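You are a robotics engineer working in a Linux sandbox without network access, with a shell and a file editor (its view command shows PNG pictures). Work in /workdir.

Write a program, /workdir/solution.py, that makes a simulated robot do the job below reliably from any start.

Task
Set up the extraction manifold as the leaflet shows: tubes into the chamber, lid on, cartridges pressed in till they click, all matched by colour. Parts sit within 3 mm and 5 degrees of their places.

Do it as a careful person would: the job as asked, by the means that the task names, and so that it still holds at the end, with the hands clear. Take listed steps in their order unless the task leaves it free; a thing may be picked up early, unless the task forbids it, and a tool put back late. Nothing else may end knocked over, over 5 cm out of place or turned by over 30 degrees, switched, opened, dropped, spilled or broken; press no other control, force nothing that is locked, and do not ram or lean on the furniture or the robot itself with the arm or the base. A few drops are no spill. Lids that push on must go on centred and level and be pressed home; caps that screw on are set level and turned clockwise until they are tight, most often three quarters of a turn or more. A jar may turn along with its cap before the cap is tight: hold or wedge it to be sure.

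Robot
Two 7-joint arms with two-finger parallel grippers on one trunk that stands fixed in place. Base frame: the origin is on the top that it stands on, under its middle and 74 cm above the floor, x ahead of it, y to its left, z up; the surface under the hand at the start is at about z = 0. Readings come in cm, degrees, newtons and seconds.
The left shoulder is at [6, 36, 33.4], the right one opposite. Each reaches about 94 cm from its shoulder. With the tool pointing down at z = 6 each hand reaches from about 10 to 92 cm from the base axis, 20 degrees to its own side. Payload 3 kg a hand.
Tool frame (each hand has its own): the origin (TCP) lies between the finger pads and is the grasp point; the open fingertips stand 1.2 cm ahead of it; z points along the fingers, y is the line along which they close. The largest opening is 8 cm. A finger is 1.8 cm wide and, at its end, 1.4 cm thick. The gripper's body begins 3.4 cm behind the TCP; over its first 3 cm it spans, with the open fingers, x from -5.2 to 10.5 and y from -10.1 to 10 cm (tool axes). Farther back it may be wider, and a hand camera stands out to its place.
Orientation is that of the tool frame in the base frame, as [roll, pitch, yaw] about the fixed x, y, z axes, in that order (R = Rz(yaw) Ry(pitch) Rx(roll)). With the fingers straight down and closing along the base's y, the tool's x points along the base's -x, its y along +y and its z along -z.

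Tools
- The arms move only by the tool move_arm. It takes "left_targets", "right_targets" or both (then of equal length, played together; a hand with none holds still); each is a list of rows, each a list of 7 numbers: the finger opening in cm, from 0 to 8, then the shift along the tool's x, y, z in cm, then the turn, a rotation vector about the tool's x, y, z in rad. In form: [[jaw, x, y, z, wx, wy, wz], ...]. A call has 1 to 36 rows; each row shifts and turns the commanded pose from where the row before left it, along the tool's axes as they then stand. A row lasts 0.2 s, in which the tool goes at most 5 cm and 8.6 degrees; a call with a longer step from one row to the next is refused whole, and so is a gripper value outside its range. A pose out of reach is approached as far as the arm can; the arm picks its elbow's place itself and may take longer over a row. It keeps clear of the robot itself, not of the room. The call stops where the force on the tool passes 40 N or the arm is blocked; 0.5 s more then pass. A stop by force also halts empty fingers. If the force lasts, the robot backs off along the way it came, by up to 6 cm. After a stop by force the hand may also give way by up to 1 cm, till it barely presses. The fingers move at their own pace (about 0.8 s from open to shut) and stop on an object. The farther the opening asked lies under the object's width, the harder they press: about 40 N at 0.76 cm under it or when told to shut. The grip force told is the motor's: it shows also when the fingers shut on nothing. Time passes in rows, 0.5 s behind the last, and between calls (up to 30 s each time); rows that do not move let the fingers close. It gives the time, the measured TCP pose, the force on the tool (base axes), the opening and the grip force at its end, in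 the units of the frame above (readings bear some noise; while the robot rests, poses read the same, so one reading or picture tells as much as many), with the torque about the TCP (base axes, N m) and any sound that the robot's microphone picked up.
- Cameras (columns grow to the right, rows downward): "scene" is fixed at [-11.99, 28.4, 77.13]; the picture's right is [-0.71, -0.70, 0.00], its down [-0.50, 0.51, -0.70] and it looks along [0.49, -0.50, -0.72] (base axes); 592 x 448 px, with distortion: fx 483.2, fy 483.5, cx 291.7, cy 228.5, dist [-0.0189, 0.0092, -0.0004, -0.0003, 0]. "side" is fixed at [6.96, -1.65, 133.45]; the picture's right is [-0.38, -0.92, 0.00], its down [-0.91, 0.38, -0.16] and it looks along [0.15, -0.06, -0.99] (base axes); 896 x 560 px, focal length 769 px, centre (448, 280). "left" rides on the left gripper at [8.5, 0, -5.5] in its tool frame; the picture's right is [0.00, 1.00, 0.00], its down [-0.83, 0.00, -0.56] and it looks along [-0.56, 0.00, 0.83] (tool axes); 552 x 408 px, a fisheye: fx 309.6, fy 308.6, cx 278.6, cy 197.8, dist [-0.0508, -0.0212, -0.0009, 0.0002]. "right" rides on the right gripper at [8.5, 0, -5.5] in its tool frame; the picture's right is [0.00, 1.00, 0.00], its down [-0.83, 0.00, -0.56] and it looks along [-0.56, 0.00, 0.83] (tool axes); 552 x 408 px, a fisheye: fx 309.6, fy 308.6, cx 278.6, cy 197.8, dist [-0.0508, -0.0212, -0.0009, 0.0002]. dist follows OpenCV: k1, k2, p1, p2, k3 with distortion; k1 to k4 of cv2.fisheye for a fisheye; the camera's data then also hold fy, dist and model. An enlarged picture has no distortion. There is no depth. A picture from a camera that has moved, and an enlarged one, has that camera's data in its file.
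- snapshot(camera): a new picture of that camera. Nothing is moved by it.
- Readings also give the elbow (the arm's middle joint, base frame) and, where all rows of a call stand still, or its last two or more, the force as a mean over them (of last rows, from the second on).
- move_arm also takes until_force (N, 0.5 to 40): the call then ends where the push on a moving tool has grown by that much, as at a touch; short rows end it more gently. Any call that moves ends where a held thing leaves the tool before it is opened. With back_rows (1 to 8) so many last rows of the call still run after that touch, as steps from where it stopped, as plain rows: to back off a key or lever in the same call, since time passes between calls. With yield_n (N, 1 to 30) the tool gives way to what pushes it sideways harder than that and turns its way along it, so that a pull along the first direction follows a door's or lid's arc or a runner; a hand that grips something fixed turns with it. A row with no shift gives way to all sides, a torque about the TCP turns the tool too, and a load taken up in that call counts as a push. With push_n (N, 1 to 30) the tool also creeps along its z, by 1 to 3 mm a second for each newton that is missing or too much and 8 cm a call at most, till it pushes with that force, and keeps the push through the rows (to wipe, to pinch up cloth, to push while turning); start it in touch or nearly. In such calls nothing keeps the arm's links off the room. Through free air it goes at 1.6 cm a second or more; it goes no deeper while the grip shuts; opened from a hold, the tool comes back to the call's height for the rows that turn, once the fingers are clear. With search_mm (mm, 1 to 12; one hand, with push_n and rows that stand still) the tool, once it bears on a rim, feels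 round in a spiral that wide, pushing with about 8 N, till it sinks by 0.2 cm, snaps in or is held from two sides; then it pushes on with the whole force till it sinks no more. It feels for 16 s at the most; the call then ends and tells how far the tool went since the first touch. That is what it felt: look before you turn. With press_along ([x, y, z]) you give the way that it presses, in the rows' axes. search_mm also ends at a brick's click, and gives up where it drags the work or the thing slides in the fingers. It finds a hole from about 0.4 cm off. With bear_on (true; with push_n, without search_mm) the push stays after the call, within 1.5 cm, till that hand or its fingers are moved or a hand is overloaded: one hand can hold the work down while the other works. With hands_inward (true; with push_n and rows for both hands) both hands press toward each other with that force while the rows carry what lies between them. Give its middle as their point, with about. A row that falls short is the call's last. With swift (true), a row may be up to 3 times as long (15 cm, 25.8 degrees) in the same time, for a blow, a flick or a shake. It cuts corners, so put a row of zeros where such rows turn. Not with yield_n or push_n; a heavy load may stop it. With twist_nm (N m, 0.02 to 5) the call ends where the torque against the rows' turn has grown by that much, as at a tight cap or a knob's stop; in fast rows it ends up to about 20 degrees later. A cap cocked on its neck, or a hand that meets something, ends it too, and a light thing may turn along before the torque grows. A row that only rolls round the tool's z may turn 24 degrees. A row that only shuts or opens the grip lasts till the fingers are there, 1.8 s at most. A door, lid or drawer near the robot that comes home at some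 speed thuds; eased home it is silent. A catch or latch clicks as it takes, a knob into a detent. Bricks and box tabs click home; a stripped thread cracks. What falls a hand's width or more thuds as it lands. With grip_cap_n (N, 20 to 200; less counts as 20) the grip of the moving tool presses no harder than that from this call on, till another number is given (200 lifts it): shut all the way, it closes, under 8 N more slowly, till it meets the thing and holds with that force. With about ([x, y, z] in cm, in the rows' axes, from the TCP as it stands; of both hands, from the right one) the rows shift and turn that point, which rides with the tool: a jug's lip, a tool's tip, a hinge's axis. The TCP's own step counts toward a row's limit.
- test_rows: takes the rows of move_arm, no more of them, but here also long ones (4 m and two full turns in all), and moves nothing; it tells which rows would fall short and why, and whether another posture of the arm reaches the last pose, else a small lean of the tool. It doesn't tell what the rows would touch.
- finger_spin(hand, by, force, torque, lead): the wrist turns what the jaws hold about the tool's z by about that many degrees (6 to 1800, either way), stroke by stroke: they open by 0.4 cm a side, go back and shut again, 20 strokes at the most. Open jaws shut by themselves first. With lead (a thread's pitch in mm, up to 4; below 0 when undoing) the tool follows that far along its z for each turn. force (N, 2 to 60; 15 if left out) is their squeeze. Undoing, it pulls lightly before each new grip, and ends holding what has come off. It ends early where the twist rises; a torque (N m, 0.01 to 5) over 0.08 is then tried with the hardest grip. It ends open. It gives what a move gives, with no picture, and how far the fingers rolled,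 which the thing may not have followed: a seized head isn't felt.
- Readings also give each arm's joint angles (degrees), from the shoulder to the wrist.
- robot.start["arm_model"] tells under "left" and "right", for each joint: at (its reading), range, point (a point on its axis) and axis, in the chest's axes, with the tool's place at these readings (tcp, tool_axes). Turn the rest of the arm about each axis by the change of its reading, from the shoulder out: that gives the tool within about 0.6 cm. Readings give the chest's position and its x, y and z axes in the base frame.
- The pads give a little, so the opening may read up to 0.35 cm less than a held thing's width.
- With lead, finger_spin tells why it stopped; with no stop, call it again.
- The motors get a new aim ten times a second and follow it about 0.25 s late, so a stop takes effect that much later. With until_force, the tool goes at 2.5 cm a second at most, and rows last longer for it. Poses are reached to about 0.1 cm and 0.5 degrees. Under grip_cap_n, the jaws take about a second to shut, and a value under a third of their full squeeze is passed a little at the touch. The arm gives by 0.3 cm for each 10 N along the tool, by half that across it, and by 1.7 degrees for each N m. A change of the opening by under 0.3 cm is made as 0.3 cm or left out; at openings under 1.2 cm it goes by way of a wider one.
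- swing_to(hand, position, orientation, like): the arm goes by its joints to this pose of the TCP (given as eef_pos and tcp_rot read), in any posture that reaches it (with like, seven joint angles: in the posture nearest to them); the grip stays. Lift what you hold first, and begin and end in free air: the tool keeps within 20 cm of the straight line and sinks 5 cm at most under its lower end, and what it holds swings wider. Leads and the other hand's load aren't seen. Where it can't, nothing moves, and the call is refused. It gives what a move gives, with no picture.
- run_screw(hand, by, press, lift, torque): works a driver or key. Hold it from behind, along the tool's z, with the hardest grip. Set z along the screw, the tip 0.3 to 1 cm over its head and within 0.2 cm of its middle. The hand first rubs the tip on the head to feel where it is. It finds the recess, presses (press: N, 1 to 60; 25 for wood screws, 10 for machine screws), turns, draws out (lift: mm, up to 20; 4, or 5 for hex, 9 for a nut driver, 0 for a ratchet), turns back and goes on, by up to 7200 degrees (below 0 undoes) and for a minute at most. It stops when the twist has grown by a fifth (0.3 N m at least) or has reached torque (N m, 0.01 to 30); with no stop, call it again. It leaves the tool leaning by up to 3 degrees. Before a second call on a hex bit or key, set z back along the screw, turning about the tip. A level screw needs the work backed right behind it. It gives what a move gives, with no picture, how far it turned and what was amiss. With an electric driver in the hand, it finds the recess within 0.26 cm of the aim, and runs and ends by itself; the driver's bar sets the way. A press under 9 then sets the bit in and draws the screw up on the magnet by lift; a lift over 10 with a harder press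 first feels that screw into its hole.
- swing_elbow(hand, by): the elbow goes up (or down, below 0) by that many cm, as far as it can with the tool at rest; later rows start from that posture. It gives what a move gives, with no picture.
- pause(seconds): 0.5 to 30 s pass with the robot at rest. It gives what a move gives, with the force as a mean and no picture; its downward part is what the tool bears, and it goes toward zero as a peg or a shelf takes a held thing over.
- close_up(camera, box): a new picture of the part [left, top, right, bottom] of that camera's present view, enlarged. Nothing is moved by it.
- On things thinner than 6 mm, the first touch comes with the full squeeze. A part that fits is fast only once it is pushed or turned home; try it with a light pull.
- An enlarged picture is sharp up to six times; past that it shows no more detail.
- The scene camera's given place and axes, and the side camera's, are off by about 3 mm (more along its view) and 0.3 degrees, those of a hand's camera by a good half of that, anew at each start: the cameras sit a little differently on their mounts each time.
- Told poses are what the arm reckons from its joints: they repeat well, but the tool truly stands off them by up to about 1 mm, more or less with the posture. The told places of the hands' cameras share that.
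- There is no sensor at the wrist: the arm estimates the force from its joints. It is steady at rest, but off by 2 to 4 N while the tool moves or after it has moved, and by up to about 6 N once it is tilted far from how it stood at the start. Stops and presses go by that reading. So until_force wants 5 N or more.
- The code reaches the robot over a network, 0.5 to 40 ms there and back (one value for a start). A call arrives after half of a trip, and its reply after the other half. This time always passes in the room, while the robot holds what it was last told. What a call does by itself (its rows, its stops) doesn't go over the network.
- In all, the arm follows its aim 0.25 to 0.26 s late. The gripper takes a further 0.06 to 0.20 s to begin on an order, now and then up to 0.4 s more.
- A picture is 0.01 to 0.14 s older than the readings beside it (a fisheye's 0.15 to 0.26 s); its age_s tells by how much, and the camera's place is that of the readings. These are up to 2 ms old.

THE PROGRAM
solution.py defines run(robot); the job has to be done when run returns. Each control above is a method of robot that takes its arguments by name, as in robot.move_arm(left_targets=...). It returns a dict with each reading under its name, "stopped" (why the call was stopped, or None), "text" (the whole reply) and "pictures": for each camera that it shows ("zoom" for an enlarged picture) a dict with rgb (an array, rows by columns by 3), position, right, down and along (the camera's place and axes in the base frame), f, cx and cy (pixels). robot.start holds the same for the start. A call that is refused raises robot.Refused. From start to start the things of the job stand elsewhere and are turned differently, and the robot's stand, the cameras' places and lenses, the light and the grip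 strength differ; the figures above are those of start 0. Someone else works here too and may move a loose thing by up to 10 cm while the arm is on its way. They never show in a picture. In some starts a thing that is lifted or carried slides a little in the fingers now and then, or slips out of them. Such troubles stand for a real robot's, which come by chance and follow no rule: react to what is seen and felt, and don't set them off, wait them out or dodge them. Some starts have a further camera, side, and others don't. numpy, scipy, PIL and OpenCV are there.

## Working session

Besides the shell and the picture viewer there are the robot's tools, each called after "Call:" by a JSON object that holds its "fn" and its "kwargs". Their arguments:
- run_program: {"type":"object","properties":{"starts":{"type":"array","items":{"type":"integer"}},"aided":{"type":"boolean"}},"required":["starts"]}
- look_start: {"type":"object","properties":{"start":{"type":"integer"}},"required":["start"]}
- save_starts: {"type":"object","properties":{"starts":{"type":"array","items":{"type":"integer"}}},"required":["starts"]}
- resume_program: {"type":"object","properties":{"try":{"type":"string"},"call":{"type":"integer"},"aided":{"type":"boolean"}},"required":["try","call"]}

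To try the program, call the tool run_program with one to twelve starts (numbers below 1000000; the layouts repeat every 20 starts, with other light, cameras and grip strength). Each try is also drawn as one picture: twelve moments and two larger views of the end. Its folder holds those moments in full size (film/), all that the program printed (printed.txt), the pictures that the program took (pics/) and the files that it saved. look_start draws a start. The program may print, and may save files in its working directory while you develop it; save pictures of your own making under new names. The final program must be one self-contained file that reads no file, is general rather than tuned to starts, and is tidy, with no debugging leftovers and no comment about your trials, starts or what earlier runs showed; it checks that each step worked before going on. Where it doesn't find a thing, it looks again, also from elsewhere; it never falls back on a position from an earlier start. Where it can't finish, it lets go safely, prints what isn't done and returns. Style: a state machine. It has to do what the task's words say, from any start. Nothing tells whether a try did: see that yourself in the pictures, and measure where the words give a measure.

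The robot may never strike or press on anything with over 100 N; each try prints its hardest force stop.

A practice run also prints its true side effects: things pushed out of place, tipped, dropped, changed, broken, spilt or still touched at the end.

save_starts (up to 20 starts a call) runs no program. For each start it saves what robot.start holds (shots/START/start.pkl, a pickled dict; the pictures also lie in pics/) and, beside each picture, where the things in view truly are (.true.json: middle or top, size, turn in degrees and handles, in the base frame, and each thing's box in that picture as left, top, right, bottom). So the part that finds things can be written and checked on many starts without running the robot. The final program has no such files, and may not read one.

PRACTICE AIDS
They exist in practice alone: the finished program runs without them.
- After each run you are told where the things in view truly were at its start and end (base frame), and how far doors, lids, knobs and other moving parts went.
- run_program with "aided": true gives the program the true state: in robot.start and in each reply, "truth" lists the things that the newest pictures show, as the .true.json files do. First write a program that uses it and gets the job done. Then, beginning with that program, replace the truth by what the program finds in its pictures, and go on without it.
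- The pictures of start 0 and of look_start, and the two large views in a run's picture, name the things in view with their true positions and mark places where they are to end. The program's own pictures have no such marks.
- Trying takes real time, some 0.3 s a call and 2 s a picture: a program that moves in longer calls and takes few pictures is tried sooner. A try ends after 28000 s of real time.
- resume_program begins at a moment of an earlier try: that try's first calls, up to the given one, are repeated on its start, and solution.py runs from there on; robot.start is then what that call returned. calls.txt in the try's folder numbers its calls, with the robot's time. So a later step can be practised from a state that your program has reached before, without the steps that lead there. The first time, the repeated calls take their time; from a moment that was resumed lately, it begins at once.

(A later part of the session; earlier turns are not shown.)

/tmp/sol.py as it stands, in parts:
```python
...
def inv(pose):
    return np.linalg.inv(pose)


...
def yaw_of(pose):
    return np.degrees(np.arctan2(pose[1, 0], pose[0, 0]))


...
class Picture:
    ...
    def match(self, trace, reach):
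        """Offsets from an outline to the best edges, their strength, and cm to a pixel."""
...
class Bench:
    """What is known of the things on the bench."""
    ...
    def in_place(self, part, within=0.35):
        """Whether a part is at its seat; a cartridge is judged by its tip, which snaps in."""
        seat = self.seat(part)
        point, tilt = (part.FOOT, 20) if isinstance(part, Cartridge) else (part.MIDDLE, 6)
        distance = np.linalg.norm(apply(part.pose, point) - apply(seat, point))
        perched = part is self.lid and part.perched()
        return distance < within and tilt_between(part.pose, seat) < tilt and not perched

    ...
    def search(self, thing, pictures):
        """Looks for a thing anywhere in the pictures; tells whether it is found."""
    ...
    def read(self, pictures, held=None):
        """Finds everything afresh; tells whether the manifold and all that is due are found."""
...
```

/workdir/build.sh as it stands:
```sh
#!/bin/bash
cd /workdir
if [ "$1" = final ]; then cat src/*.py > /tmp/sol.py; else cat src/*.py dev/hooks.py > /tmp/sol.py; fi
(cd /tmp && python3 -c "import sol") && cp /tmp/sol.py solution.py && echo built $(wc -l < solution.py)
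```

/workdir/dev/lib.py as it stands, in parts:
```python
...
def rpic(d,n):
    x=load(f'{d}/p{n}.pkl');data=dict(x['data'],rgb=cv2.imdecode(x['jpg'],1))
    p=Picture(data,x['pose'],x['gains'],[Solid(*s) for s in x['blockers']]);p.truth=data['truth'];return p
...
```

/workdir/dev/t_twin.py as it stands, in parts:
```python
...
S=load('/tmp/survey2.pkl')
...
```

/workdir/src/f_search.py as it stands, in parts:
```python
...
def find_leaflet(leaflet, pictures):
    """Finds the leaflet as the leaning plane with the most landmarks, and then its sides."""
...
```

```bash
cd /workdir && cat dev/t_fall.py; cat dev/drop.py; cat dev/t_fallplot.py | head -30; sed -n 780,800p runs/051_start216/log.txt | cut -c1-200
```

```text
import sys;sys.path.insert(0,'/workdir/dev')
from t_plan import *
def setup(k):
    s=k%20; rng=np.random.default_rng(k); b=Bench();r=R(s);rd=dict(r.start);arms=[Arm(r,h,rd) for h in('right','left')];P=Planner(b,arms)
    for t in b.things: t.pose=S[s][t.name][0]
    b.leaflet.solids=S[s]['leaflet'][1]
    order=list(rng.permutation(4)); n=rng.integers(0,4); rod=b.cartridges[order[n]]; home=rod.pose[:2,3].copy()
    for p in b.tubes+[b.lid]+[b.cartridges[i] for i in range(4) if i!=order[n]]:
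        p.pose=b.seat(p);b.done.add(p);b.placed.add(p)
    for _ in range(1000):
        c=home+rng.uniform(0,.5)*(b.chamber.pose[:2,3]-home)+rng.normal(0,6,2)
        T=flat(*c,0.92,rng.uniform(0,360))@turn('y',88)@shift(0,0,3.6)
        if b.tray.pose is not None and b.tray.solids[0].moved(b.tray.pose).distance(np.r_[c,.4])<0: T=raised(T,.8)
        if clearance(apply(T,rod.skin),b.obstacles(rod)[1:])>0.02: break
    rod.pose=T; return b,P,rod,c,T
def case(k):
    b,P,rod,c,T=setup(k); P.daring=0.8; t0=time.time(); c_,pick=P.pick(rod); sk=apply(T,rod.skin)
    print(k,'FAIL' if pick is None else 'ok',desc(pick),f'{c_:.1f}',c.round(0),'chamber %.1f leaflet %.1f fix %.1f tray %.1f'%(clearance(sk,b.chamber.body(),30),clearance(sk,b.leaflet.body(),30),clearance(sk,FIXTURES[1:],30),clearance(sk,b.tray.body(),30)),round(time.time()-t0),flush=True)
if __name__=='__main__':
    from multiprocessing import Pool
    a=[int(x) for x in sys.argv[1:]]
    Pool(2).map(case,a or range(120),1)

# ---- DEV: drop parts in transit to try the recovery
_rows = Arm.rows; _DROPS = {Tube: 2, Lid: 1}
def _hrows(self, poses, pace):
    rows = _rows(self, poses, pace)
    if _D.get('state') == 'align' and self.part is not None and len(rows) > 5 and pace == 3.0 and _DROPS.get(type(self.part)) and self.part.name not in _D:
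        rng = np.random.default_rng(int(abs(self.pose[0, 3]) * 1000)); _DROPS[type(self.part)] -= 1; _D[self.part.name] = 1
        k = int(rng.integers(1, max(2, min(len(rows), 30) - 3))); _log('  DROP', self.part.name, k, len(rows))
        rows = rows[:k] + [[self.width + 1.0, *rows[k][1:]], [self.width + 1.0, *(0.5 * np.array(rows[k][1:]))], [self.width + 1.0] + [0] * 6, [self.width + 1.0] + [0] * 6] + [[0.0] * 7] * 5
        rows = [[float(v) for v in r] for r in rows]
    return rows
Arm.rows = _hrows
_due = Bench.due
Bench.due = lambda self: [] if self.lid in self.done else _due(self)
import sys;sys.path.insert(0,'/workdir/dev')
from t_fall import *
ims=[]
for k in map(int,sys.argv[1:]):
    b,P,rod,c,T=setup(k); g=np.stack(np.meshgrid(np.linspace(c[0]+19,c[0]-19,300),np.linspace(c[1]+19,c[1]-19,300),indexing='ij'),-1); im=np.full((300,300,3),255,np.uint8)
    for z,col in((0.4,(220,200,180)),(1.5,(160,160,160)),(6,(110,110,110)),(15,(0,0,0))):
        p=np.dstack([g,np.full((300,300),z)])
        for s in b.obstacles(rod)[1:]: im[s.distance(p)<0]=col
    p=np.dstack([g,np.full((300,300),T[2,3])])
    for s in rod.body(): im[s.distance(p)<0]=(0,0,255)
    cv2.putText(im,str(k),(4,20),0,0.7,(255,0,0),2); im[-1]=im[:,-1]=0; ims.append(im)
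while len(ims)%4: ims.append(0*ims[0])
cv2.imwrite('/tmp/a.png',np.vstack([np.hstack(ims[i:i+4]) for i in range(0,len(ims),4)]))
  fit365 blue cartridge p[367, 370, 375] share 0.72 hits 216 moved 0.17/0.7 [31.60 -21.55 1.56|z 0.365 0.931 0.01|yaw 80.4] 
  fit366 blue cartridge p[367, 370, 375] share 0.46 hits 102 moved 0.19/0.6 [31.32 -22.20 1.54|z 0.360 0.933 -0.00|yaw -133.2] 
  fit367 blue cartridge p[367, 370, 375] share 0.45 hits 93 moved 0.28/6.6 [30.23 -25.07 1.78|z -0.353 -0.929 0.11|yaw -111.7] 
  fit368 blue cartridge p[367, 370, 375] share 0.45 hits 93 moved 0.01/0.1 [30.23 -25.07 1.79|z -0.353 -0.929 0.11|yaw -111.6] 
  fit369 blue cartridge p[367, 370, 375] share 0.48 hits 110 moved 0.11/1.8 [29.85 -26.09 1.61|z -0.352 -0.936 0.02|yaw -113.8] 
   #376 t584 l  n9 {'until_force': 9} [ 31.2  -22.66   2.25] F [0.0, 0.9, 0.9] w 2.77   
   #377 t586 l  n1 {'grip_cap_n': 20} [ 31.21 -22.66   2.24] F [0.0, 0.8, 1.0] w 1.43   
   #378 t587 l  n1 {'grip_cap_n': 200} [ 31.21 -22.66   2.24] F [0.0, 0.9, 1.0] w 1.4   
   #379 t588 l  n6  [ 31.22 -22.75   5.18] F [0.9, 1.4, 0.9] w 1.4   
   #380 t590 l  n12  [ 31.19 -22.69   9.08] F [-0.1, -0.3, 1.5] w 0.0 q[78,35,-11,107,10,39,-50] stopped in row 3 (left hand): the held thing left the tool; the commanded pose is now the measured one 
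!! TROUBLE fetch the blue cartridge slipped out of the fingers
== RECOVER blue cartridge #380 real 1036
   #381 t591 l  n4  [ 31.15 -22.65  12.58] F [2.1, -0.3, 1.2] w 0.0   
   #382 t593 l  n7  [ 31.15 -22.65  22.27] F [0.1, 0.7, 1.8] w 0.0   
   #383 t600 l  n33  [40.84 52.75 64.16] F [-1.0, 0.0, 1.9] w 0.0 q[34,-41,-32,103,-25,101,24]  
   #384 t601 l swing_to n0 {'hand': 'left', 'position': [40.77121294131291, 52.72681828568045, 64.2828750338115], 'orientation': [-178.9628619121481, 10.648021520105063, -154.74399891662415], 'like': 
== SURVEY blue cartridge #384 real 1043
   #385 t604 r  n15  [ 24.02 -46.02  37.93] F [2.2, 0.3, 0.3] w 8.0 q[28,-87,-32,159,-33,105,-48]  
   #386 t606 r swing_elbow n0 {'hand': 'right', 'by': 7.5161193061313085} [ 24.02 -45.98  37.96] F [1.8, -0.1, 0.7] w 8.0 q[0,-74,-19,161,-18,92,-71]  
   #389 t609 r  n6  [ 24.02 -26.09  38.02] F [0.7, -0.4, 0.7] w 8.0   
   #392 t612 r  n7  [23.89 -5.88 38.02] F [1.3, -0.8, -0.6] w 8.0   
```

```bash
cd /workdir && cat > dev/t_slips.py <<'EOF'
import glob,re,os,numpy as np
n=0
for d in sorted(glob.glob('/workdir/runs/0*')):
    if not os.path.exists(d+'/log.txt'): continue
    T=open(d+'/log.txt').read()
    if 'DROP' in T: continue
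    n+=1;L=T.split('\n')
    for i,l in enumerate(L):
        m=re.match(r'!! TROUBLE (\w+) the (.*) slipped out',l)
        if not m: continue
        at=re.search(r'\[([^\]]*)\] F',L[i-1]); land=None
        for k in L[i:i+200]:
            if k.startswith('     '+m[2]+' ') and 'None' not in k: land=k.split(m[2])[1][:45];break
        print(d[-12:],m[1],m[2],at and np.round([float(v) for v in at[1].split()]),'->',land)
print(n)
EOF
python3 dev/t_slips.py; export OMP_NUM_THREADS=1 OPENBLAS_NUM_THREADS=1; time python3 dev/t_fall.py > /tmp/fall.txt; grep -c ok /tmp/fall.txt; grep FAIL /tmp/fall.txt
```

```text
s/019_start0 fetch red cartridge [ 33. -41.  14.] ->  [40.56 -45.48 0.94|z 0.894 0.447 0.04|yaw 28
/019_start10 fetch lid [ 28. -30.   8.] ->  [27.48 -29.78 0.84|z 0.000 -0.000 1.00|yaw -
/021_start19 fetch blue cartridge [ 36. -20.  16.] ->  [35.91 -20.88 1.12|z -0.970 -0.245 0.01|yaw 
s/021_start6 fetch lid [ 24. -26.   8.] -> None
s/024_start3 align green cartridge [ 30. -13.  21.] ->  [45.53 -16.58 1.13|z 0.935 0.353 0.04|yaw 17
s/025_start3 align green cartridge [ 30. -14.  21.] ->  [39.96 -34.48 1.24|z 0.713 -0.698 0.07|yaw -
/026_start23 fetch blue cartridge [32. -9. 15.] ->  [37.66 -11.44 1.23|z 0.915 -0.400 0.06|yaw -
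028_start102 hand_over blue cartridge [ 34. -14.  27.] ->  [40.47 -8.31 1.04|z 0.590 -0.808 0.01|yaw -1
030_start115 fetch green cartridge [ 29. -13.  27.] ->  [25.92 -4.30 1.33|z -0.080 0.996 0.04|yaw 92
030_start117 fetch green cartridge [ 34. -25.  10.] ->  [42.98 -26.81 1.17|z 0.775 -0.629 0.05|yaw -
031_start122 fetch lid [ 24. -29.  15.] ->  [23.87 -29.27 0.79|z 0.001 0.000 1.00|yaw 81
031_start124 fetch lid [ 23. -31.   8.] ->  [22.97 -30.89 0.87|z -0.000 0.000 1.00|yaw -
038_start155 align lid [25. 10. 24.] ->  [25.87 8.98 9.48|z -0.000 0.000 1.00|yaw -95
042_start164 fetch lid [ 23. -31.   7.] ->  [22.86 -30.89 0.56|z 0.000 0.000 1.00|yaw -8
042_start164 align red cartridge [37.  9. 27.] ->  [32.01 20.62 1.12|z -0.032 0.998 0.06|yaw 90
042_start166 fetch yellow tube [33. 19. 10.] ->  [32.82 19.23 8.25|z -0.007 -0.006 1.00|yaw -
042_start166 fetch yellow cartridge [ 35. -28.   4.] ->  [32.53 -31.61 1.98|z -0.553 -0.812 0.19|yaw 
043_start178 fetch blue cartridge [42. 31. 23.] ->  [25.53 13.86 1.00|z -0.899 -0.437 0.01|yaw -
043_start179 fetch lid [ 22. -20.   8.] ->  [22.56 -19.60 0.78|z -0.002 -0.002 1.00|yaw 
043_start179 fetch lid [ 22. -20.   8.] ->  [22.59 -19.59 0.85|z 0.000 -0.001 1.00|yaw -
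051_start216 fetch blue cartridge [ 31. -23.   9.] ->  [33.37 -18.55 1.17|z 0.241 0.967 -0.08|yaw -
168
118
18 FAIL NONE inf [40. -3.] chamber 7.2 leaflet 0.6 fix 29.7 tray 12.1 2
85 FAIL NONE inf [42.  7.] chamber 0.6 leaflet 1.7 fix 30.0 tray 9.5 3
real	6m47.965s
user	13m20.725s
sys	0m0.253s
```

```bash
cd /workdir && ./build.sh final && cp solution.py dev/final_v2.py && ./build.sh && python3 -c "import ast;ast.parse(open('solution.py').read())" && df -h /workdir | tail -1
```

```text
built 2013
built 2112
/dev/vda        252G   12G   70G  15% /
```

Call:
{"fn": "run_program", "kwargs": {"starts": [217,218,219,220,221,222,223,224,225,226,227,228]}}

```text
start 217: the program ran to its end; ended at 1030 s after 586 calls; force stops 0; side effects: none; picture: runs/052_start217/film.png
truly, at the start (base frame, cm): manifold chamber middle [30.7, -2.7, 4.8], turned 21.0 degrees; collection tube middle [28.0, 29.0, 4.6], turned -67.0 degrees; collection tube middle [29.7, 25.0, 4.6], turned -67.0 degrees; collection tube middle [31.5, 20.9, 4.6], turned -67.0 degrees; collection tube middle [33.2, 16.9, 4.6], turned -67.0 degrees; manifold lid middle [27.2, -27.5, 2.6], turned -87.0 degrees; extraction cartridge middle [33.6, -20.5, 4.7], turned -87.0 degrees; extraction cartridge middle [33.8, -24.9, 4.7], turned -87.0 degrees; extraction cartridge middle [34.1, -29.3, 4.7], turned -87.0 degrees; extraction cartridge middle [34.7, -37.3, 1.6], turned -103.0 degrees; manifold leaflet middle [60.0, 3.4, 13.3], turned -85.0 degrees; cartridge holder middle [28.8, -27.4, 1.0], turned -87.0 degrees; collection tube holder middle [30.6, 23.0, 1.7], turned -67.0 degrees; label tape roll middle [64.0, 44.0, 1.0], turned -90.0 degrees; lens wipe box middle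 [64.0, -56.0, 3.5], turned -97.0 degrees
truly, at the end (base frame, cm): manifold chamber middle [30.7, -2.7, 4.8], turned 21.0 degrees; collection tube middle [30.9, -2.6, 4.8], turned -56.0 degrees; collection tube middle [23.5, -5.5, 4.8], turned -46.0 degrees; collection tube middle [34.7, -1.2, 4.8], turned -120.0 degrees; collection tube middle [27.2, -4.0, 4.8], turned -60.0 degrees; manifold lid middle [29.1, -3.3, 10.8], turned 21.0 degrees; extraction cartridge middle [33.6, -20.5, 4.7], turned -87.0 degrees; extraction cartridge middle [33.8, -24.9, 4.7], turned -87.0 degrees; extraction cartridge middle [34.1, -29.3, 4.7], turned -87.0 degrees; extraction cartridge middle [34.6, -37.3, 1.6], turned -110.0 degrees
lower: the lid slipped out of the fingers
check: the lid does not sit in its place
check: the lid does not sit in its place
check: the lid does not sit in its place
check: the lid does not sit in its place
check: the lid does not sit in its place
check: the lid does not sit in its place
check: the lid does not sit in its place
check: the lid does not sit in its place
check: the lid does not sit in its place
check: the lid does not sit in its place
Not done: lid, blue cartridge, green cartridge, yellow cartridge, red cartridge.

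start 218: the program ran to its end; ended at 1019 s after 547 calls; force stops 0; side effects: none; picture: runs/052_start218/film.png
truly, at the start (base frame, cm): manifold chamber middle [26.1, 0.6, 4.8], turned 86.0 degrees; collection tube middle [28.0, 34.1, 4.6], turned -83.0 degrees; collection tube middle [28.6, 29.7, 4.6], turned -83.0 degrees; collection tube middle [29.1, 25.4, 4.6], turned -83.0 degrees; collection tube middle [29.7, 21.0, 4.6], turned -83.0 degrees; manifold lid middle [25.1, -26.3, 2.6], turned -84.0 degrees; extraction cartridge middle [32.2, -16.6, 1.6], turned 54.0 degrees; extraction cartridge middle [33.0, -20.4, 1.5], turned 108.0 degrees; extraction cartridge middle [32.1, -27.8, 4.7], turned -84.0 degrees; extraction cartridge middle [33.5, -37.8, 0.9], turned -65.0 degrees; manifold leaflet middle [52.4, -4.0, 13.3], turned -91.0 degrees; collection tube holder middle [28.8, 27.6, 1.7], turned -83.0 degrees; cartridge holder middle [26.7, -26.1, 1.0], turned -84.0 degrees
truly, at the end (base frame, cm): manifold chamber middle [26.2, 0.6, 4.8], turned 86.0 degrees; collection tube middle [26.2, 0.8, 4.8], turned -57.0 degrees; collection tube middle [25.6, -7.2, 4.8], turned -14.0 degrees; collection tube middle [26.4, 4.8, 4.8], turned -56.0 degrees; collection tube middle [25.9, -3.2, 4.8], turned -116.0 degrees; manifold lid middle [26.0, -1.2, 10.8], turned 87.0 degrees; extraction cartridge middle [26.4, 4.8, 15.4], turned 154.0 degrees; extraction cartridge middle [26.1, 0.8, 15.4], turned -118.0 degrees; extraction cartridge middle [25.9, -3.2, 15.4], turned -87.0 degrees; extraction cartridge middle [25.7, -7.2, 15.4], turned -26.0 degrees
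The manifold is set up.

start 219: the program ran to its end; ended at 838 s after 500 calls; force stops 0; side effects: none; picture: runs/052_start219/film.png
truly, at the start (base frame, cm): manifold chamber middle [27.6, 4.5, 4.8], turned -32.0 degrees; collection tube middle [27.0, 38.5, 4.6], turned -94.0 degrees; collection tube middle [26.7, 34.1, 4.6], turned -94.0 degrees; collection tube middle [26.4, 29.7, 4.6], turned -94.0 degrees; collection tube middle [26.1, 25.3, 4.6], turned -94.0 degrees; manifold lid middle [22.6, -19.6, 2.6], turned -95.0 degrees; extraction cartridge middle [31.7, -8.1, 0.9], turned 97.0 degrees; extraction cartridge middle [29.6, -18.1, 4.7], turned -95.0 degrees; extraction cartridge middle [29.2, -22.5, 4.7], turned -95.0 degrees; extraction cartridge middle [29.7, -29.3, 1.6], turned -7.0 degrees; manifold leaflet middle [54.7, 5.0, 13.3], turned -91.0 degrees; label tape roll middle [59.0, 54.0, 1.0], turned -90.0 degrees; collection tube holder middle [26.6, 31.9, 1.7], turned -94.0 degrees; lens wipe box middle [59.0, -46.0, 3.5], turned -97.0 degrees
truly, at the end (base frame, cm): manifold chamber middle [27.6, 4.5, 4.8], turned -32.0 degrees; collection tube middle [27.9, 4.4, 4.8], turned -79.0 degrees; collection tube middle [21.0, 8.5, 4.8], turned -79.0 degrees; collection tube middle [31.3, 2.3, 4.8], turned -65.0 degrees; collection tube middle [24.4, 6.5, 4.8], turned -96.0 degrees; manifold lid middle [26.1, 5.5, 10.8], turned -32.0 degrees; extraction cartridge middle [31.3, 2.3, 15.4], turned -9.0 degrees; extraction cartridge middle [27.8, 4.4, 15.4], turned -99.0 degrees; extraction cartridge middle [24.4, 6.5, 15.4], turned -99.0 degrees; extraction cartridge middle [21.0, 8.6, 15.4], turned 93.0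 degrees
The manifold is set up.

start 220: the program ran to its end; ended at 785 s after 498 calls; force stops 0; side effects: none; picture: runs/052_start220/film.png
truly, at the start (base frame, cm): manifold chamber middle [34.9, -14.6, 4.8], turned -1.0 degrees; collection tube middle [27.5, 15.6, 4.6], turned -65.0 degrees; collection tube middle [29.4, 11.6, 4.6], turned -65.0 degrees; collection tube middle [31.2, 7.6, 4.6], turned -65.0 degrees; collection tube middle [33.1, 3.6, 4.6], turned -65.0 degrees; manifold lid middle [28.7, -32.7, 2.6], turned -109.0 degrees; extraction cartridge middle [37.2, -28.7, 4.7], turned -109.0 degrees; extraction cartridge middle [35.8, -32.8, 4.7], turned -109.0 degrees; extraction cartridge middle [34.4, -37.0, 4.7], turned -109.0 degrees; extraction cartridge middle [33.0, -41.2, 4.7], turned -109.0 degrees; manifold leaflet middle [58.9, -12.5, 13.3], turned -93.0 degrees; lens wipe box middle [64.0, -61.0, 3.5], turned -97.0 degrees; cartridge holder middle [30.2, -33.2, 1.0], turned -109.0 degrees; label tape roll middle [64.0, 39.0, 1.0], turned -90.0 degrees; collection tube holder middle [30.3, 9.6, 1.7], turned -65.0 degrees
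truly, at the end (base frame, cm): manifold chamber middle [34.9, -14.7, 4.8], turned -1.0 degrees; collection tube middle [35.1, -14.6, 4.8], turned -65.0 degrees; collection tube middle [27.2, -14.6, 4.8], turned -79.0 degrees; collection tube middle [39.1, -14.7, 4.8], turned 12.0 degrees; collection tube middle [31.1, -14.6, 4.8], turned -109.0 degrees; manifold lid middle [33.2, -14.6, 10.8], turned -1.0 degrees; extraction cartridge middle [39.2, -14.7, 15.4], turned -84.0 degrees; extraction cartridge middle [35.2, -14.6, 15.4], turned -158.0 degrees; extraction cartridge middle [31.2, -14.6, 15.4], turned -101.0 degrees; extraction cartridge middle [27.2, -14.5, 15.4], turned 20.0 degrees
The manifold is set up.

start 221: the program ran to its end; ended at 656 s after 406 calls; force stops 0; side effects: none; picture: runs/052_start221/film.png
truly, at the start (base frame, cm): manifold chamber middle [28.7, 9.1, 4.8], turned 60.0 degrees; collection tube middle [35.4, 41.7, 4.6], turned -94.0 degrees; collection tube middle [35.1, 37.3, 4.6], turned -94.0 degrees; collection tube middle [34.8, 32.9, 4.6], turned -94.0 degrees; collection tube middle [34.5, 28.5, 4.6], turned -94.0 degrees; manifold lid middle [27.9, -18.9, 2.6], turned -87.0 degrees; extraction cartridge middle [34.4, -11.9, 4.7], turned -87.0 degrees; extraction cartridge middle [34.6, -16.3, 4.7], turned -87.0 degrees; extraction cartridge middle [34.8, -20.7, 4.7], turned -87.0 degrees; extraction cartridge middle [35.1, -25.1, 4.7], turned -87.0 degrees; manifold leaflet middle [57.8, 12.1, 13.3], turned -101.0 degrees; lens wipe box middle [64.0, -41.0, 3.5], turned -97.0 degrees; label tape roll middle [64.0, 59.0, 1.0], turned -90.0 degrees; collection tube holder middle [34.9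, 35.1, 1.7], turned -94.0 degrees
truly, at the end (base frame, cm): manifold chamber middle [28.7, 9.1, 4.8], turned 60.0 degrees; collection tube middle [28.8, 9.2, 4.8], turned -154.0 degrees; collection tube middle [24.7, 2.4, 4.8], turned -35.0 degrees; collection tube middle [30.9, 12.7, 4.8], turned -138.0 degrees; collection tube middle [26.8, 5.8, 4.8], turned 159.0 degrees; manifold lid middle [27.7, 7.6, 10.8], turned 60.0 degrees; extraction cartridge middle [30.8, 12.7, 15.4], turned -68.0 degrees; extraction cartridge middle [28.7, 9.3, 15.4], turned -73.0 degrees; extraction cartridge middle [26.7, 5.8, 15.4], turned -23.0 degrees; extraction cartridge middle [24.7, 2.4, 15.4], turned -98.0 degrees
The manifold is set up.

start 222: the program ran to its end; ended at 848 s after 510 calls; force stops 0; side effects: none; picture: runs/052_start222/film.png
truly, at the start (base frame, cm): manifold chamber middle [29.7, 0.4, 4.8], turned -153.0 degrees; collection tube middle [32.7, 33.0, 4.6], turned -100.0 degrees; collection tube middle [31.9, 28.7, 4.6], turned -100.0 degrees; collection tube middle [31.2, 24.3, 4.6], turned -100.0 degrees; collection tube middle [30.4, 20.0, 4.6], turned -100.0 degrees; manifold lid middle [24.2, -29.4, 2.6], turned 81.0 degrees; extraction cartridge middle [31.9, -14.9, 1.4], turned -175.0 degrees; extraction cartridge middle [32.0, -23.3, 4.7], turned -91.0 degrees; extraction cartridge middle [32.0, -27.7, 4.7], turned -91.0 degrees; extraction cartridge middle [32.8, -33.7, 1.6], turned 103.0 degrees; manifold leaflet middle [55.4, 7.7, 13.3], turned -89.0 degrees; lens wipe box middle [59.0, -51.0, 3.5], turned -97.0 degrees; collection tube holder middle [31.6, 26.5, 1.7], turned -100.0 degrees; label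 tape roll middle [59.0, 49.0, 1.0], turned -90.0 degrees
truly, at the end (base frame, cm): manifold chamber middle [29.7, 0.4, 4.8], turned -153.0 degrees; collection tube middle [29.4, 0.3, 4.8], turned -43.0 degrees; collection tube middle [36.5, 4.0, 4.8], turned -74.0 degrees; collection tube middle [25.8, -1.5, 4.8], turned -104.0 degrees; collection tube middle [33.0, 2.1, 4.8], turned -43.0 degrees; manifold lid middle [31.2, 1.2, 10.8], turned -153.0 degrees; extraction cartridge middle [25.8, -1.5, 15.4], turned 113.0 degrees; extraction cartridge middle [29.4, 0.3, 15.4], turned -83.0 degrees; extraction cartridge middle [33.0, 2.1, 15.4], turned -109.0 degrees; extraction cartridge middle [36.4, 4.0, 15.4], turned -176.0 degrees
The manifold is set up.

start 223: the program ran to its end; ended at 896 s after 508 calls; force stops 0; side effects: none; picture: runs/052_start223/film.png
truly, at the start (base frame, cm): manifold chamber middle [25.6, 4.9, 4.8], turned -151.0 degrees; collection tube middle [25.1, 36.1, 4.6], turned -75.0 degrees; collection tube middle [26.2, 31.8, 4.6], turned -75.0 degrees; collection tube middle [27.4, 27.6, 4.6], turned -75.0 degrees; collection tube middle [28.6, 23.4, 4.6], turned -75.0 degrees; manifold lid middle [22.8, -21.9, 2.6], turned -86.0 degrees; extraction cartridge middle [29.4, -8.4, 0.9], turned 85.0 degrees; extraction cartridge middle [29.5, -19.2, 4.7], turned -86.0 degrees; extraction cartridge middle [29.8, -23.6, 4.7], turned -86.0 degrees; extraction cartridge middle [31.7, -30.2, 1.6], turned -95.0 degrees; manifold leaflet middle [54.2, 16.3, 13.3], turned -81.0 degrees; label tape roll middle [59.0, 54.0, 1.0], turned -90.0 degrees; cartridge holder middle [24.4, -21.8, 1.0], turned -86.0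 degrees
truly, at the end (base frame, cm): manifold chamber middle [25.6, 4.9, 4.8], turned -151.0 degrees; collection tube middle [25.4, 4.8, 4.8], turned -76.0 degrees; collection tube middle [32.4, 8.6, 4.8], turned -76.0 degrees; collection tube middle [21.8, 2.9, 4.8], turned -106.0 degrees; collection tube middle [28.9, 6.6, 4.8], turned -75.0 degrees; manifold lid middle [27.2, 5.7, 10.8], turned -151.0 degrees; extraction cartridge middle [21.8, 2.9, 15.4], turned -39.0 degrees; extraction cartridge middle [25.4, 4.8, 15.4], turned -85.0 degrees; extraction cartridge middle [28.9, 6.6, 15.4], turned -84.0 degrees; extraction cartridge middle [32.4, 8.6, 15.4], turned -158.0 degrees
align: the chamber is not where it was
The manifold is set up.

start 224: the program ran to its end; ended at 983 s after 527 calls; force stops 0; side effects: none; picture: runs/052_start224/film.png
truly, at the start (base frame, cm): manifold chamber middle [26.5, -7.4, 4.8], turned 135.0 degrees; collection tube middle [23.6, 28.3, 4.6], turned -83.0 degrees; collection tube middle [24.1, 24.0, 4.6], turned -83.0 degrees; collection tube middle [24.6, 19.6, 4.6], turned -83.0 degrees; collection tube middle [25.1, 15.2, 4.6], turned -83.0 degrees; manifold lid middle [23.0, -31.0, 2.6], turned -83.0 degrees; extraction cartridge middle [28.9, -23.5, 4.7], turned -82.0 degrees; extraction cartridge middle [29.4, -27.9, 4.7], turned -82.0 degrees; extraction cartridge middle [30.8, -34.7, 1.8], turned 97.0 degrees; extraction cartridge middle [31.8, -37.9, 1.6], turned -25.0 degrees; manifold leaflet middle [53.1, -10.0, 13.3], turned -82.0 degrees; lens wipe box middle [59.0, -56.0, 3.5], turned -97.0 degrees; cartridge holder middle [24.6, -30.8, 1.0], turned -82.0 degrees
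truly, at the end (base frame, cm): manifold chamber middle [26.6, -7.4, 4.8], turned 135.0 degrees; collection tube middle [26.4, -7.2, 4.8], turned 23.0 degrees; collection tube middle [32.0, -12.9, 4.8], turned -144.0 degrees; collection tube middle [23.5, -4.4, 4.8], turned -7.0 degrees; collection tube middle [29.2, -10.0, 4.8], turned -82.0 degrees; manifold lid middle [27.8, -8.6, 10.8], turned 135.0 degrees; extraction cartridge middle [23.5, -4.4, 15.4], turned 8.0 degrees; extraction cartridge middle [26.3, -7.2, 15.4], turned -100.0 degrees; extraction cartridge middle [29.2, -10.0, 15.4], turned 158.0 degrees; extraction cartridge middle [32.0, -12.9, 15.4], turned 158.0 degrees
The manifold is set up.

start 225: the program ran to its end; ended at 672 s after 424 calls; force stops 0; side effects: none; picture: runs/052_start225/film.png
truly, at the start (base frame, cm): manifold chamber middle [28.9, 5.8, 4.8], turned 158.0 degrees; collection tube middle [29.4, 36.1, 4.6], turned -91.0 degrees; collection tube middle [29.3, 31.7, 4.6], turned -91.0 degrees; collection tube middle [29.2, 27.3, 4.6], turned -91.0 degrees; collection tube middle [29.0, 22.9, 4.6], turned -91.0 degrees; manifold lid middle [28.9, -15.0, 2.6], turned -98.0 degrees; extraction cartridge middle [36.5, -9.3, 4.7], turned -98.0 degrees; extraction cartridge middle [36.0, -13.7, 4.7], turned -98.0 degrees; extraction cartridge middle [35.4, -18.0, 4.7], turned -98.0 degrees; extraction cartridge middle [34.5, -27.5, 1.2], turned -126.0 degrees; manifold leaflet middle [56.7, -1.5, 13.3], turned -85.0 degrees; collection tube holder middle [29.2, 29.5, 1.7], turned -91.0 degrees; cartridge holder middle [30.5, -15.2, 1.0], turned -98.0 degrees; lens wipe box middle [64.0, -41.0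, 3.5], turned -97.0 degrees
truly, at the end (base frame, cm): manifold chamber middle [28.9, 5.8, 4.8], turned 158.0 degrees; collection tube middle [28.7, 5.9, 4.8], turned -67.0 degrees; collection tube middle [36.1, 3.0, 4.8], turned -128.0 degrees; collection tube middle [24.9, 7.4, 4.8], turned -157.0 degrees; collection tube middle [32.4, 4.4, 4.8], turned -82.0 degrees; manifold lid middle [30.5, 5.1, 10.8], turned 158.0 degrees; extraction cartridge middle [24.9, 7.4, 15.4], turned -120.0 degrees; extraction cartridge middle [28.6, 5.9, 15.4], turned -77.0 degrees; extraction cartridge middle [32.4, 4.4, 15.4], turned -91.0 degrees; extraction cartridge middle [36.1, 2.8, 15.4], turned 45.0 degrees
The manifold is set up.

start 226: the program ran to its end; ended at 816 s after 474 calls; force stops 0; side effects: none; picture: runs/052_start226/film.png
truly, at the start (base frame, cm): manifold chamber middle [30.2, -1.0, 4.8], turned 124.0 degrees; collection tube middle [29.8, 32.2, 4.6], turned -77.0 degrees; collection tube middle [30.8, 27.9, 4.6], turned -77.0 degrees; collection tube middle [31.8, 23.6, 4.6], turned -77.0 degrees; collection tube middle [32.7, 19.3, 4.6], turned -77.0 degrees; manifold lid middle [24.0, -25.6, 2.6], turned -88.0 degrees; extraction cartridge middle [31.3, -18.9, 4.7], turned -90.0 degrees; extraction cartridge middle [33.7, -21.6, 1.4], turned -63.0 degrees; extraction cartridge middle [34.5, -28.5, 1.2], turned -25.0 degrees; extraction cartridge middle [32.2, -37.0, 1.2], turned -121.0 degrees; manifold leaflet middle [53.1, 5.7, 13.3], turned -87.0 degrees; lens wipe box middle [59.0, -51.0, 3.5], turned -97.0 degrees; label tape roll middle [59.0, 49.0, 1.0], turned -90.0 degrees; cartridge holder middle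 [26.1, -25.5, 1.0], turned -90.0 degrees; collection tube holder middle [31.3, 25.7, 1.7], turned -77.0 degrees
truly, at the end (base frame, cm): manifold chamber middle [30.2, -1.0, 4.8], turned 124.0 degrees; collection tube middle [30.1, -0.8, 4.8], turned -73.0 degrees; collection tube middle [34.6, -7.4, 4.8], turned -132.0 degrees; collection tube middle [27.8, 2.5, 4.8], turned -28.0 degrees; collection tube middle [32.3, -4.1, 4.8], turned -88.0 degrees; manifold lid middle [31.1, -2.4, 10.8], turned 124.0 degrees; extraction cartridge middle [27.8, 2.6, 15.4], turned -77.0 degrees; extraction cartridge middle [30.0, -0.7, 15.4], turned -171.0 degrees; extraction cartridge middle [32.4, -4.0, 15.4], turned 100.0 degrees; extraction cartridge middle [34.5, -7.3, 15.4], turned 162.0 degrees
The manifold is set up.

start 227: the program ran to its end; ended at 731 s after 444 calls; force stops 0; side effects: none; picture: runs/052_start227/film.png
truly, at the start (base frame, cm): manifold chamber middle [25.7, -0.6, 4.8], turned -155.0 degrees; collection tube middle [31.8, 33.1, 4.6], turned -119.0 degrees; collection tube middle [29.7, 29.3, 4.6], turned -119.0 degrees; collection tube middle [27.5, 25.4, 4.6], turned -119.0 degrees; collection tube middle [25.4, 21.6, 4.6], turned -119.0 degrees; manifold lid middle [22.7, -26.0, 2.6], turned -73.0 degrees; extraction cartridge middle [27.3, -17.7, 4.7], turned -73.0 degrees; extraction cartridge middle [28.6, -21.9, 4.7], turned -73.0 degrees; extraction cartridge middle [31.7, -28.8, 1.6], turned -87.0 degrees; extraction cartridge middle [31.1, -30.3, 4.7], turned -73.0 degrees; manifold leaflet middle [54.0, -3.4, 13.3], turned -90.0 degrees; lens wipe box middle [59.0, -51.0, 3.5], turned -97.0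 degrees; collection tube holder middle [28.6, 27.4, 1.7], turned -119.0 degrees; label tape roll middle [59.0, 49.0, 1.0], turned -90.0 degrees
truly, at the end (base frame, cm): manifold chamber middle [25.8, -0.6, 4.8], turned -155.0 degrees; collection tube middle [25.5, -0.7, 4.8], turned -109.0 degrees; collection tube middle [32.8, 2.7, 4.8], turned -94.0 degrees; collection tube middle [21.9, -2.4, 4.8], turned -109.0 degrees; collection tube middle [29.1, 1.0, 4.8], turned -170.0 degrees; manifold lid middle [27.3, 0.2, 10.8], turned -155.0 degrees; extraction cartridge middle [21.9, -2.3, 15.4], turned -77.0 degrees; extraction cartridge middle [25.5, -0.6, 15.4], turned -88.0 degrees; extraction cartridge middle [29.1, 1.0, 15.4], turned 152.0 degrees; extraction cartridge middle [32.7, 2.7, 15.4], turned -118.0 degrees
The manifold is set up.

start 228: the program ran to its end; ended at 609 s after 415 calls; force stops 0; side effects: none; picture: runs/052_start228/film.png
truly, at the start (base frame, cm): manifold chamber middle [32.2, 3.8, 4.8], turned 162.0 degrees; collection tube middle [34.4, 29.9, 4.6], turned -116.0 degrees; collection tube middle [32.5, 25.9, 4.6], turned -116.0 degrees; collection tube middle [30.6, 22.0, 4.6], turned -116.0 degrees; collection tube middle [28.7, 18.0, 4.6], turned -116.0 degrees; manifold lid middle [28.1, -20.5, 2.6], turned -86.0 degrees; extraction cartridge middle [34.4, -13.4, 4.7], turned -86.0 degrees; extraction cartridge middle [34.7, -17.8, 4.7], turned -86.0 degrees; extraction cartridge middle [35.0, -22.2, 4.7], turned -86.0 degrees; extraction cartridge middle [35.4, -26.6, 4.7], turned -86.0 degrees; manifold leaflet middle [58.0, -2.3, 13.3], turned -97.0 degrees; label tape roll middle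 [64.0, 54.0, 1.0], turned -90.0 degrees
truly, at the end (base frame, cm): manifold chamber middle [32.2, 3.8, 4.8], turned 162.0 degrees; collection tube middle [32.0, 3.9, 4.8], turned -90.0 degrees; collection tube middle [39.5, 1.4, 4.8], turned -149.0 degrees; collection tube middle [28.1, 5.1, 4.8], turned -132.0 degrees; collection tube middle [35.7, 2.7, 4.8], turned -89.0 degrees; manifold lid middle [33.8, 3.3, 10.8], turned 162.0 degrees; extraction cartridge middle [28.1, 5.1, 15.4], turned -115.0 degrees; extraction cartridge middle [31.9, 3.9, 15.4], turned -56.0 degrees; extraction cartridge middle [35.7, 2.7, 15.4], turned -83.0 degrees; extraction cartridge middle [39.6, 1.4, 15.4], turned -55.0 degrees
The manifold is set up.
```

```bash
cd /workdir; n=$(grep -n "== ALIGN lid" runs/052_start217/log.txt | head -1 | cut -d: -f1); sed -n "$n,+175p" runs/052_start217/log.txt | cut -c1-170 | grep -v "^   #.*  n[0-9]*  \[" | grep -v POSTURE | grep -v "cartridge\|tube " | head -70
```

```text
== ALIGN lid #200 real 502
  fit305 lid p[203] share 0.88 hits 111 moved 0.00/0.0 [29.04 -3.47 19.50|z -0.004 0.011 1.00|yaw 20.5] 
  inhand x -0.03 z -0.01 turned 0.7
  fit306 chamber p[203] share 0.86 hits 137 moved 0.03/0.5 [29.07 -3.34 -0.01|z 0.000 0.000 1.00|yaw 21.2] 
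   #205 t322 l  n19 {'until_force': 9} [29.11 -3.29 14.73] F [2.6, -0.3, -1.3] w 5.36   
  fit307 lid p[207] share 0.89 hits 113 moved 0.00/0.0 [29.11 -3.27 10.60|z 0.001 -0.002 1.00|yaw 21.5] 
  inhand x -0.03 z -0.01 turned 0.6
   #208 t325 l  n2 {'until_force': 9} [29.07 -3.33 14.73] F [2.0, -0.2, -1.0] w 5.36   
  fit308 lid p[210] share 0.88 hits 111 moved 0.00/0.0 [29.10 -3.32 10.60|z -0.004 0.001 1.00|yaw 21.1] 
  inhand x -0.02 z -0.01 turned 0.6
== LOWER lid #210 real 524
  height 1.60
   #211 t328 l  n13 {'until_force': 6} [29.   -3.44 13.94] F [0.3, -0.2, 1.9] w 1.42  stopped in row 5 (left hand): the held thing left the tool; the commanded pose is no
!! TROUBLE lower the lid slipped out of the fingers
== RECOVER lid #211 real 526
== SURVEY lid #213 real 531
   #215 t340 r swing_elbow n0 {'hand': 'right', 'by': 7.701658609452437} [ 23.98 -45.99  38.03] F [2.1, 1.2, -1.9] w 8.0 q[1,-75,-19,161,-18,92,-70]  
   #228 t359 r swing_to n0 {'hand': 'right', 'position': [40.761212941312905, -52.74681828568045, 64.2828750338115], 'orientation': [178.9628619121481, 10.648021520105063
   #230 t364 l swing_elbow n0 {'hand': 'left', 'by': 7.38891571796799} [24.05 45.95 37.95] F [2.4, 0.8, -0.4] w 8.0 q[-1,-74,-18,161,-17,92,-71]  
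  read [217, 220, 223, 226, 232, 235, 238, 241] 12s
     chamber [29.06 -3.01 0.32|z 0.000 0.001 1.00|yaw 21.1]
     leaflet [49.89 2.75 -0.00|z 0.000 -0.001 1.00|yaw 4.2]
     tray [28.66 -26.99 0.09|z -0.000 -0.000 1.00|yaw -87.0]
     lid [29.04 -3.20 9.17|z 0.009 0.010 1.00|yaw 20.9]
== CHOOSE lid #241 real 579
== CHECK lid #241 real 579
  fit309 lid p[244, 247] share 0.91 hits 186 moved 0.49/1.0 [29.13 -3.34 8.97|z -0.004 0.018 1.00|yaw 21.1] 
!! TROUBLE check the lid does not sit in its place
== RECOVER lid #247 real 594
   #250 t402 l swing_to n0 {'hand': 'left', 'position': [40.761212941312905, 52.72681828568045, 64.2828750338115], 'orientation': [-178.9628619121481, 10.648021520105063,
== SURVEY lid #250 real 600
   #252 t409 r swing_elbow n0 {'hand': 'right', 'by': 9.770813994684652} [ 41.01 -45.96  38.04] F [2.3, -0.9, -1.0] w 8.0 q[4,-36,-17,144,-10,71,-116]  
   #265 t427 r swing_to n0 {'hand': 'right', 'position': [40.761212941312905, -52.74681828568045, 64.2828750338115], 'orientation': [178.9628619121481, 10.648021520105063
   #267 t434 l swing_elbow n0 {'hand': 'left', 'by': 9.269860902334983} [41.02 46.02 37.95] F [0.0, -0.2, 2.0] w 8.0 q[6,-37,-19,145,-12,71,-115]  
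  read [254, 257, 260, 263, 269, 272, 275, 278] 17s
     chamber [29.11 -3.18 0.29|z 0.001 0.003 1.00|yaw 21.4]
     leaflet [49.97 2.74 -0.00|z 0.000 -0.002 1.00|yaw 4.6]
     tray [28.85 -27.06 0.10|z 0.001 0.002 1.00|yaw -87.0]
     lid [29.17 -3.15 9.18|z -0.001 -0.001 1.00|yaw 21.2]
== CHOOSE lid #278 real 657
== CHECK lid #278 real 657
  fit310 lid p[281, 284] share 0.92 hits 192 moved 0.37/0.9 [29.15 -3.33 8.97|z -0.004 0.018 1.00|yaw 21.0] 
!! TROUBLE check the lid does not sit in its place
== RECOVER lid #284 real 675
   #287 t475 l swing_to n0 {'hand': 'left', 'position': [40.761212941312905, 52.72681828568045, 64.2828750338115], 'orientation': [-178.9628619121481, 10.648021520105063,
== SURVEY lid #287 real 681
   #289 t482 r swing_elbow n0 {'hand': 'right', 'by': 10.25537790241679} [ 34.05 -45.87  37.99] F [3.6, -0.3, -2.4] w 8.0 q[-3,-50,-13,153,-10,76,-99]  
   #302 t501 r swing_to n0 {'hand': 'right', 'position': [40.761212941312905, -52.74681828568045, 64.2828750338115], 'orientation': [178.9628619121481, 10.648021520105063
   #304 t508 l swing_elbow n0 {'hand': 'left', 'by': 10.296934610305527} [34.08 46.05 37.93] F [1.2, 0.5, 1.0] w 8.0 q[-6,-50,-11,153,-9,76,-101]  
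  read [291, 294, 297, 300, 306, 309, 312, 315] 11s
     chamber [29.19 -3.05 0.31|z 0.001 0.000 1.00|yaw 21.1]
     leaflet [50.00 2.74 -0.00|z -0.000 -0.001 1.00|yaw 4.4]
     tray [28.74 -27.07 0.10|z 0.001 0.000 1.00|yaw -87.0]
     lid [29.15 -3.18 9.16|z -0.004 -0.007 1.00|yaw 21.2]
== CHOOSE lid #315 real 731
== CHECK lid #315 real 731
  fit311 lid p[318, 321] share 0.92 hits 188 moved 0.45/1.0 [29.14 -3.33 8.96|z -0.004 0.017 1.00|yaw 21.1] 
!! TROUBLE check the lid does not sit in its place
== RECOVER lid #321 real 745
   #324 t545 l swing_to n0 {'hand': 'left', 'position': [40.761212941312905, 52.72681828568045, 64.2828750338115], 'orientation': [-178.9628619121481, 10.648021520105063,
== SURVEY lid #324 real 751
   #326 t551 r swing_elbow n0 {'hand': 'right', 'by': 7.701658609452437} [ 24.03 -46.02  38.02] F [0.1, 0.1, -0.4] w 8.0 q[1,-75,-19,161,-18,92,-70]  
   #339 t569 r swing_to n0 {'hand': 'right', 'position': [40.761212941312905, -52.74681828568045, 64.2828750338115], 'orientation': [178.9628619121481, 10.648021520105063
   #341 t574 l swing_elbow n0 {'hand': 'left', 'by': 7.527947041576809} [23.93 45.98 37.98] F [2.5, 0.5, 1.1] w 8.0 q[1,-75,-19,161,-18,93,-70]  
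  read [328, 331, 334, 337, 343, 346, 349, 352] 10s
     chamber [29.05 -3.05 0.33|z 0.001 0.001 1.00|yaw 21.0]
     leaflet [49.90 2.74 -0.00|z 0.000 -0.001 1.00|yaw 4.2]
     tray [28.67 -27.03 0.08|z -0.000 0.000 1.00|yaw -87.0]
```

```bash
cd /workdir && export OMP_NUM_THREADS=1 OPENBLAS_NUM_THREADS=1 && ./build.sh final && cat src/f_search.py | sed -n '/def best_fit/,/^def /p' | head -50; cat > dev/t_under.py <<'EOF'
import sys;sys.path.insert(0,'/workdir/dev')
from t_twin import *
def jobs():
    J=[]
    for d in sorted(glob.glob('/workdir/runs/0[2-9]*_start*')):
        if not os.path.exists(d+'/fits.pkl') or not os.path.exists(d+'/log.txt'): continue
        T=open(d+'/log.txt').read();k=0
        for m in re.finditer(r'  read \[([\d, ]+)\].*?\n     lid \[(\S+) (\S+) ([\d.-]+)\|.*?yaw (\S+)\]',T,re.S):
            if float(m[4])>8 and k<2: k+=1;J.append((d,[int(n) for n in m[1].split(',')],[float(m[i]) for i in (2,3,4,5)]))
    return J
def one(j):
    d,ns,l=j;s=int(d.split('start')[1])%20
    P=[rpic(d,n) for n in ns];b=Bench();b.chamber.pose=S[s]['chamber'][0];true=b.chamber.pose
    find_leaflet(b.leaflet,P);ok=b.search(b.lid,P),b.search(b.chamber,P)
    e=inv(true)@b.chamber.pose
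    print(d[-12:],len(P),ok,'chamber',e[:3,3].round(2),round(yaw_of(e),1),'lid',b.lid.pose is not None and (inv(true)@b.lid.pose)[:3,3].round(2),b.lid.pose is not None and b.in_place(b.lid),flush=True)
if __name__=='__main__':
    from multiprocessing import Pool
    Pool(2).map(one,jobs(),1)
EOF
time python3 dev/t_under.py
```

```text
built 2013
def best_fit(thing, guesses, pictures, solids, taken=(), doubt=0.0):
    """Fits the most promising guesses; gives the best pose, or None where none agrees."""
    tried, fits = [], []

    def attempt(guess):
        pose, share, hits = settled_fit(thing, guess, pictures, solids)
        good = (thing.agrees(pose, share - doubt, hits, pictures)
                and clearance(apply(pose, thing.MIDDLE), taken) > 0)
        if good and isinstance(thing, Rod) and len(pictures) > 1:
            good = share > twin_share(thing, pose, pictures, solids)
        fits.append((good, share ** 2 * hits, pose))

    for guess in sorted(guesses, key=lambda pose: -contrast(thing, pose, pictures)):
        gaps = [gap(guess, other) for other in tried]
        if len(tried) < thing.GUESSES and all(d > 0.6 or a > 4 for d, a in gaps):
            tried.append(guess)
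            attempt(guess)
    for _, _, pose in sorted(fits, key=lambda found: found[:2])[-3:]:
        for other in thing.mistakable(pose):
            attempt(other)
    good, _, pose = max(fits, key=lambda found: found[:2], default=(False, 0, None))
    return pose if good else None


def board_guesses(pictures, board, taken):
/021_start11 4 (True, True) chamber [-0.14  0.12 -0.19] 0.2 lid [ 0.01 -0.    8.78] True
/021_start11 4 (True, True) chamber [ 0.12  0.23 -0.22] 0.3 lid [0.07 0.06 8.85] True
/021_start19 8 (False, False) chamber [0. 0. 0.] -0.0 lid False False
/021_start19 8 (True, True) chamber [ 0.09 -0.03 -0.02] -0.0 lid [-0.04 -0.01  9.01] True
/024_start12 4 (True, True) chamber [-0.02  0.06 -0.07] -0.3 lid [0.05 0.06 8.89] True
s/021_start3 8 (True, True) chamber [0.03 0.04 0.17] 0.1 lid [ 0.06 -0.05  9.06] True
s/024_start3 8 (True, True) chamber [0.05 0.06 0.1 ] 0.1 lid [0.01 0.08 9.05] True
s/024_start3 4 (True, True) chamber [0.17 0.11 0.02] -0.1 lid [0.08 0.11 9.01] True
/025_start13 4 (True, True) chamber [-0.09  0.04  0.11] 0.1 lid [-0.15  0.03  9.03] True
s/025_start3 8 (True, True) chamber [0.07 0.06 0.11] 0.1 lid [-0.02  0.04  9.04] True
/026_start23 8 (True, True) chamber [0.09 0.13 0.12] 0.0 lid [0.02 0.03 9.08] True
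/026_start46 4 (True, True) chamber [ 0.   -0.04  0.04] -0.3 lid [  3.22 -12.46   0.23] False
028_start102 8 (True, True) chamber [-0.22 -0.01  0.4 ] -0.0 lid [-0.13 -0.01  9.18] True
/026_start46 8 (True, True) chamber [ 0.01 -0.05  0.05] -0.2 lid [  3.22 -12.45   0.24] False
028_start102 8 (False, False) chamber [ 0. -0.  0.] -0.0 lid False False
030_start115 8 (True, True) chamber [ 0.01  0.19 -0.17] -0.0 lid [0.12 0.18 8.78] True
030_start115 8 (True, True) chamber [ 0.07  0.18 -0.07] -0.1 lid [0.02 0.21 8.88] True
030_start117 8 (True, True) chamber [0.08 0.   0.09] 0.0 lid [ 0.08 -0.01  9.07] True
031_start122 8 (False, True) chamber [ 0.07 -0.02  0.07] -0.1 lid False False
035_start121 4 (True, True) chamber [ 0.03 -0.03  0.09] -0.0 lid [-0.29 -0.03  9.52] False
035_start121 8 (True, True) chamber [0.14 0.14 0.25] -0.0 lid [-0.19 -0.    9.59] False
035_start122 8 (False, False) chamber [ 0. -0.  0.] -0.0 lid False False
037_start136 8 (True, True) chamber [-0.06 -0.04 -0.09] 0.2 lid [-0.07 -0.07  8.88] True
038_start155 8 (True, True) chamber [-0.05  0.04 -0.07] 0.2 lid [0.64 1.14 9.43] False
031_start122 16 (False, True) chamber [ 0.08 -0.    0.07] -0.0 lid False False
038_start156 8 (True, True) chamber [-0.01  0.02 -0.23] 0.1 lid [-0.08  0.03  8.8 ] True
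042_start162 8 (True, True) chamber [ 0.09 -0.05 -0.17] 0.3 lid [ 0.06 -0.05  8.9 ] True
042_start166 4 (True, True) chamber [-0.18 -0.03  0.1 ] 0.0 lid [ 0.   -0.09  9.14] True
042_start164 8 (True, True) chamber [-0.12  0.13 -0.18] 0.1 lid [-0.09  0.2   8.89] True
042_start166 8 (False, False) chamber [-0. -0.  0.] 0.0 lid False False
043_start178 8 (True, True) chamber [ 0.09 -0.04  0.13] 0.0 lid [ 0.01 -0.07  9.17] True
043_start178 8 (True, True) chamber [0.03 0.01 0.07] -0.1 lid [-0.06 -0.02  9.09] True
045_start180 8 (True, True) chamber [ 0.11 -0.12 -0.02] -0.1 lid [ 0.01 -0.04  8.94] True
046_start180 8 (True, True) chamber [ 0.1  -0.1   0.01] -0.2 lid [ 0.01 -0.01  8.98] True
046_start180 8 (True, True) chamber [ 0.06 -0.09 -0.06] -0.2 lid [ 0.03 -0.01  8.92] True
051_start216 8 (True, True) chamber [0.07 0.01 0.06] 0.1 lid [-0.04  0.1   9.05] True
052_start217 8 (True, True) chamber [0.1  0.26 0.31] -0.1 lid [0.   0.09 9.15] True
052_start217 8 (True, True) chamber [0.04 0.07 0.18] 0.4 lid [0.15 0.11 9.21] True
real	2m29.307s
user	4m44.363s
sys	0m2.928s
```

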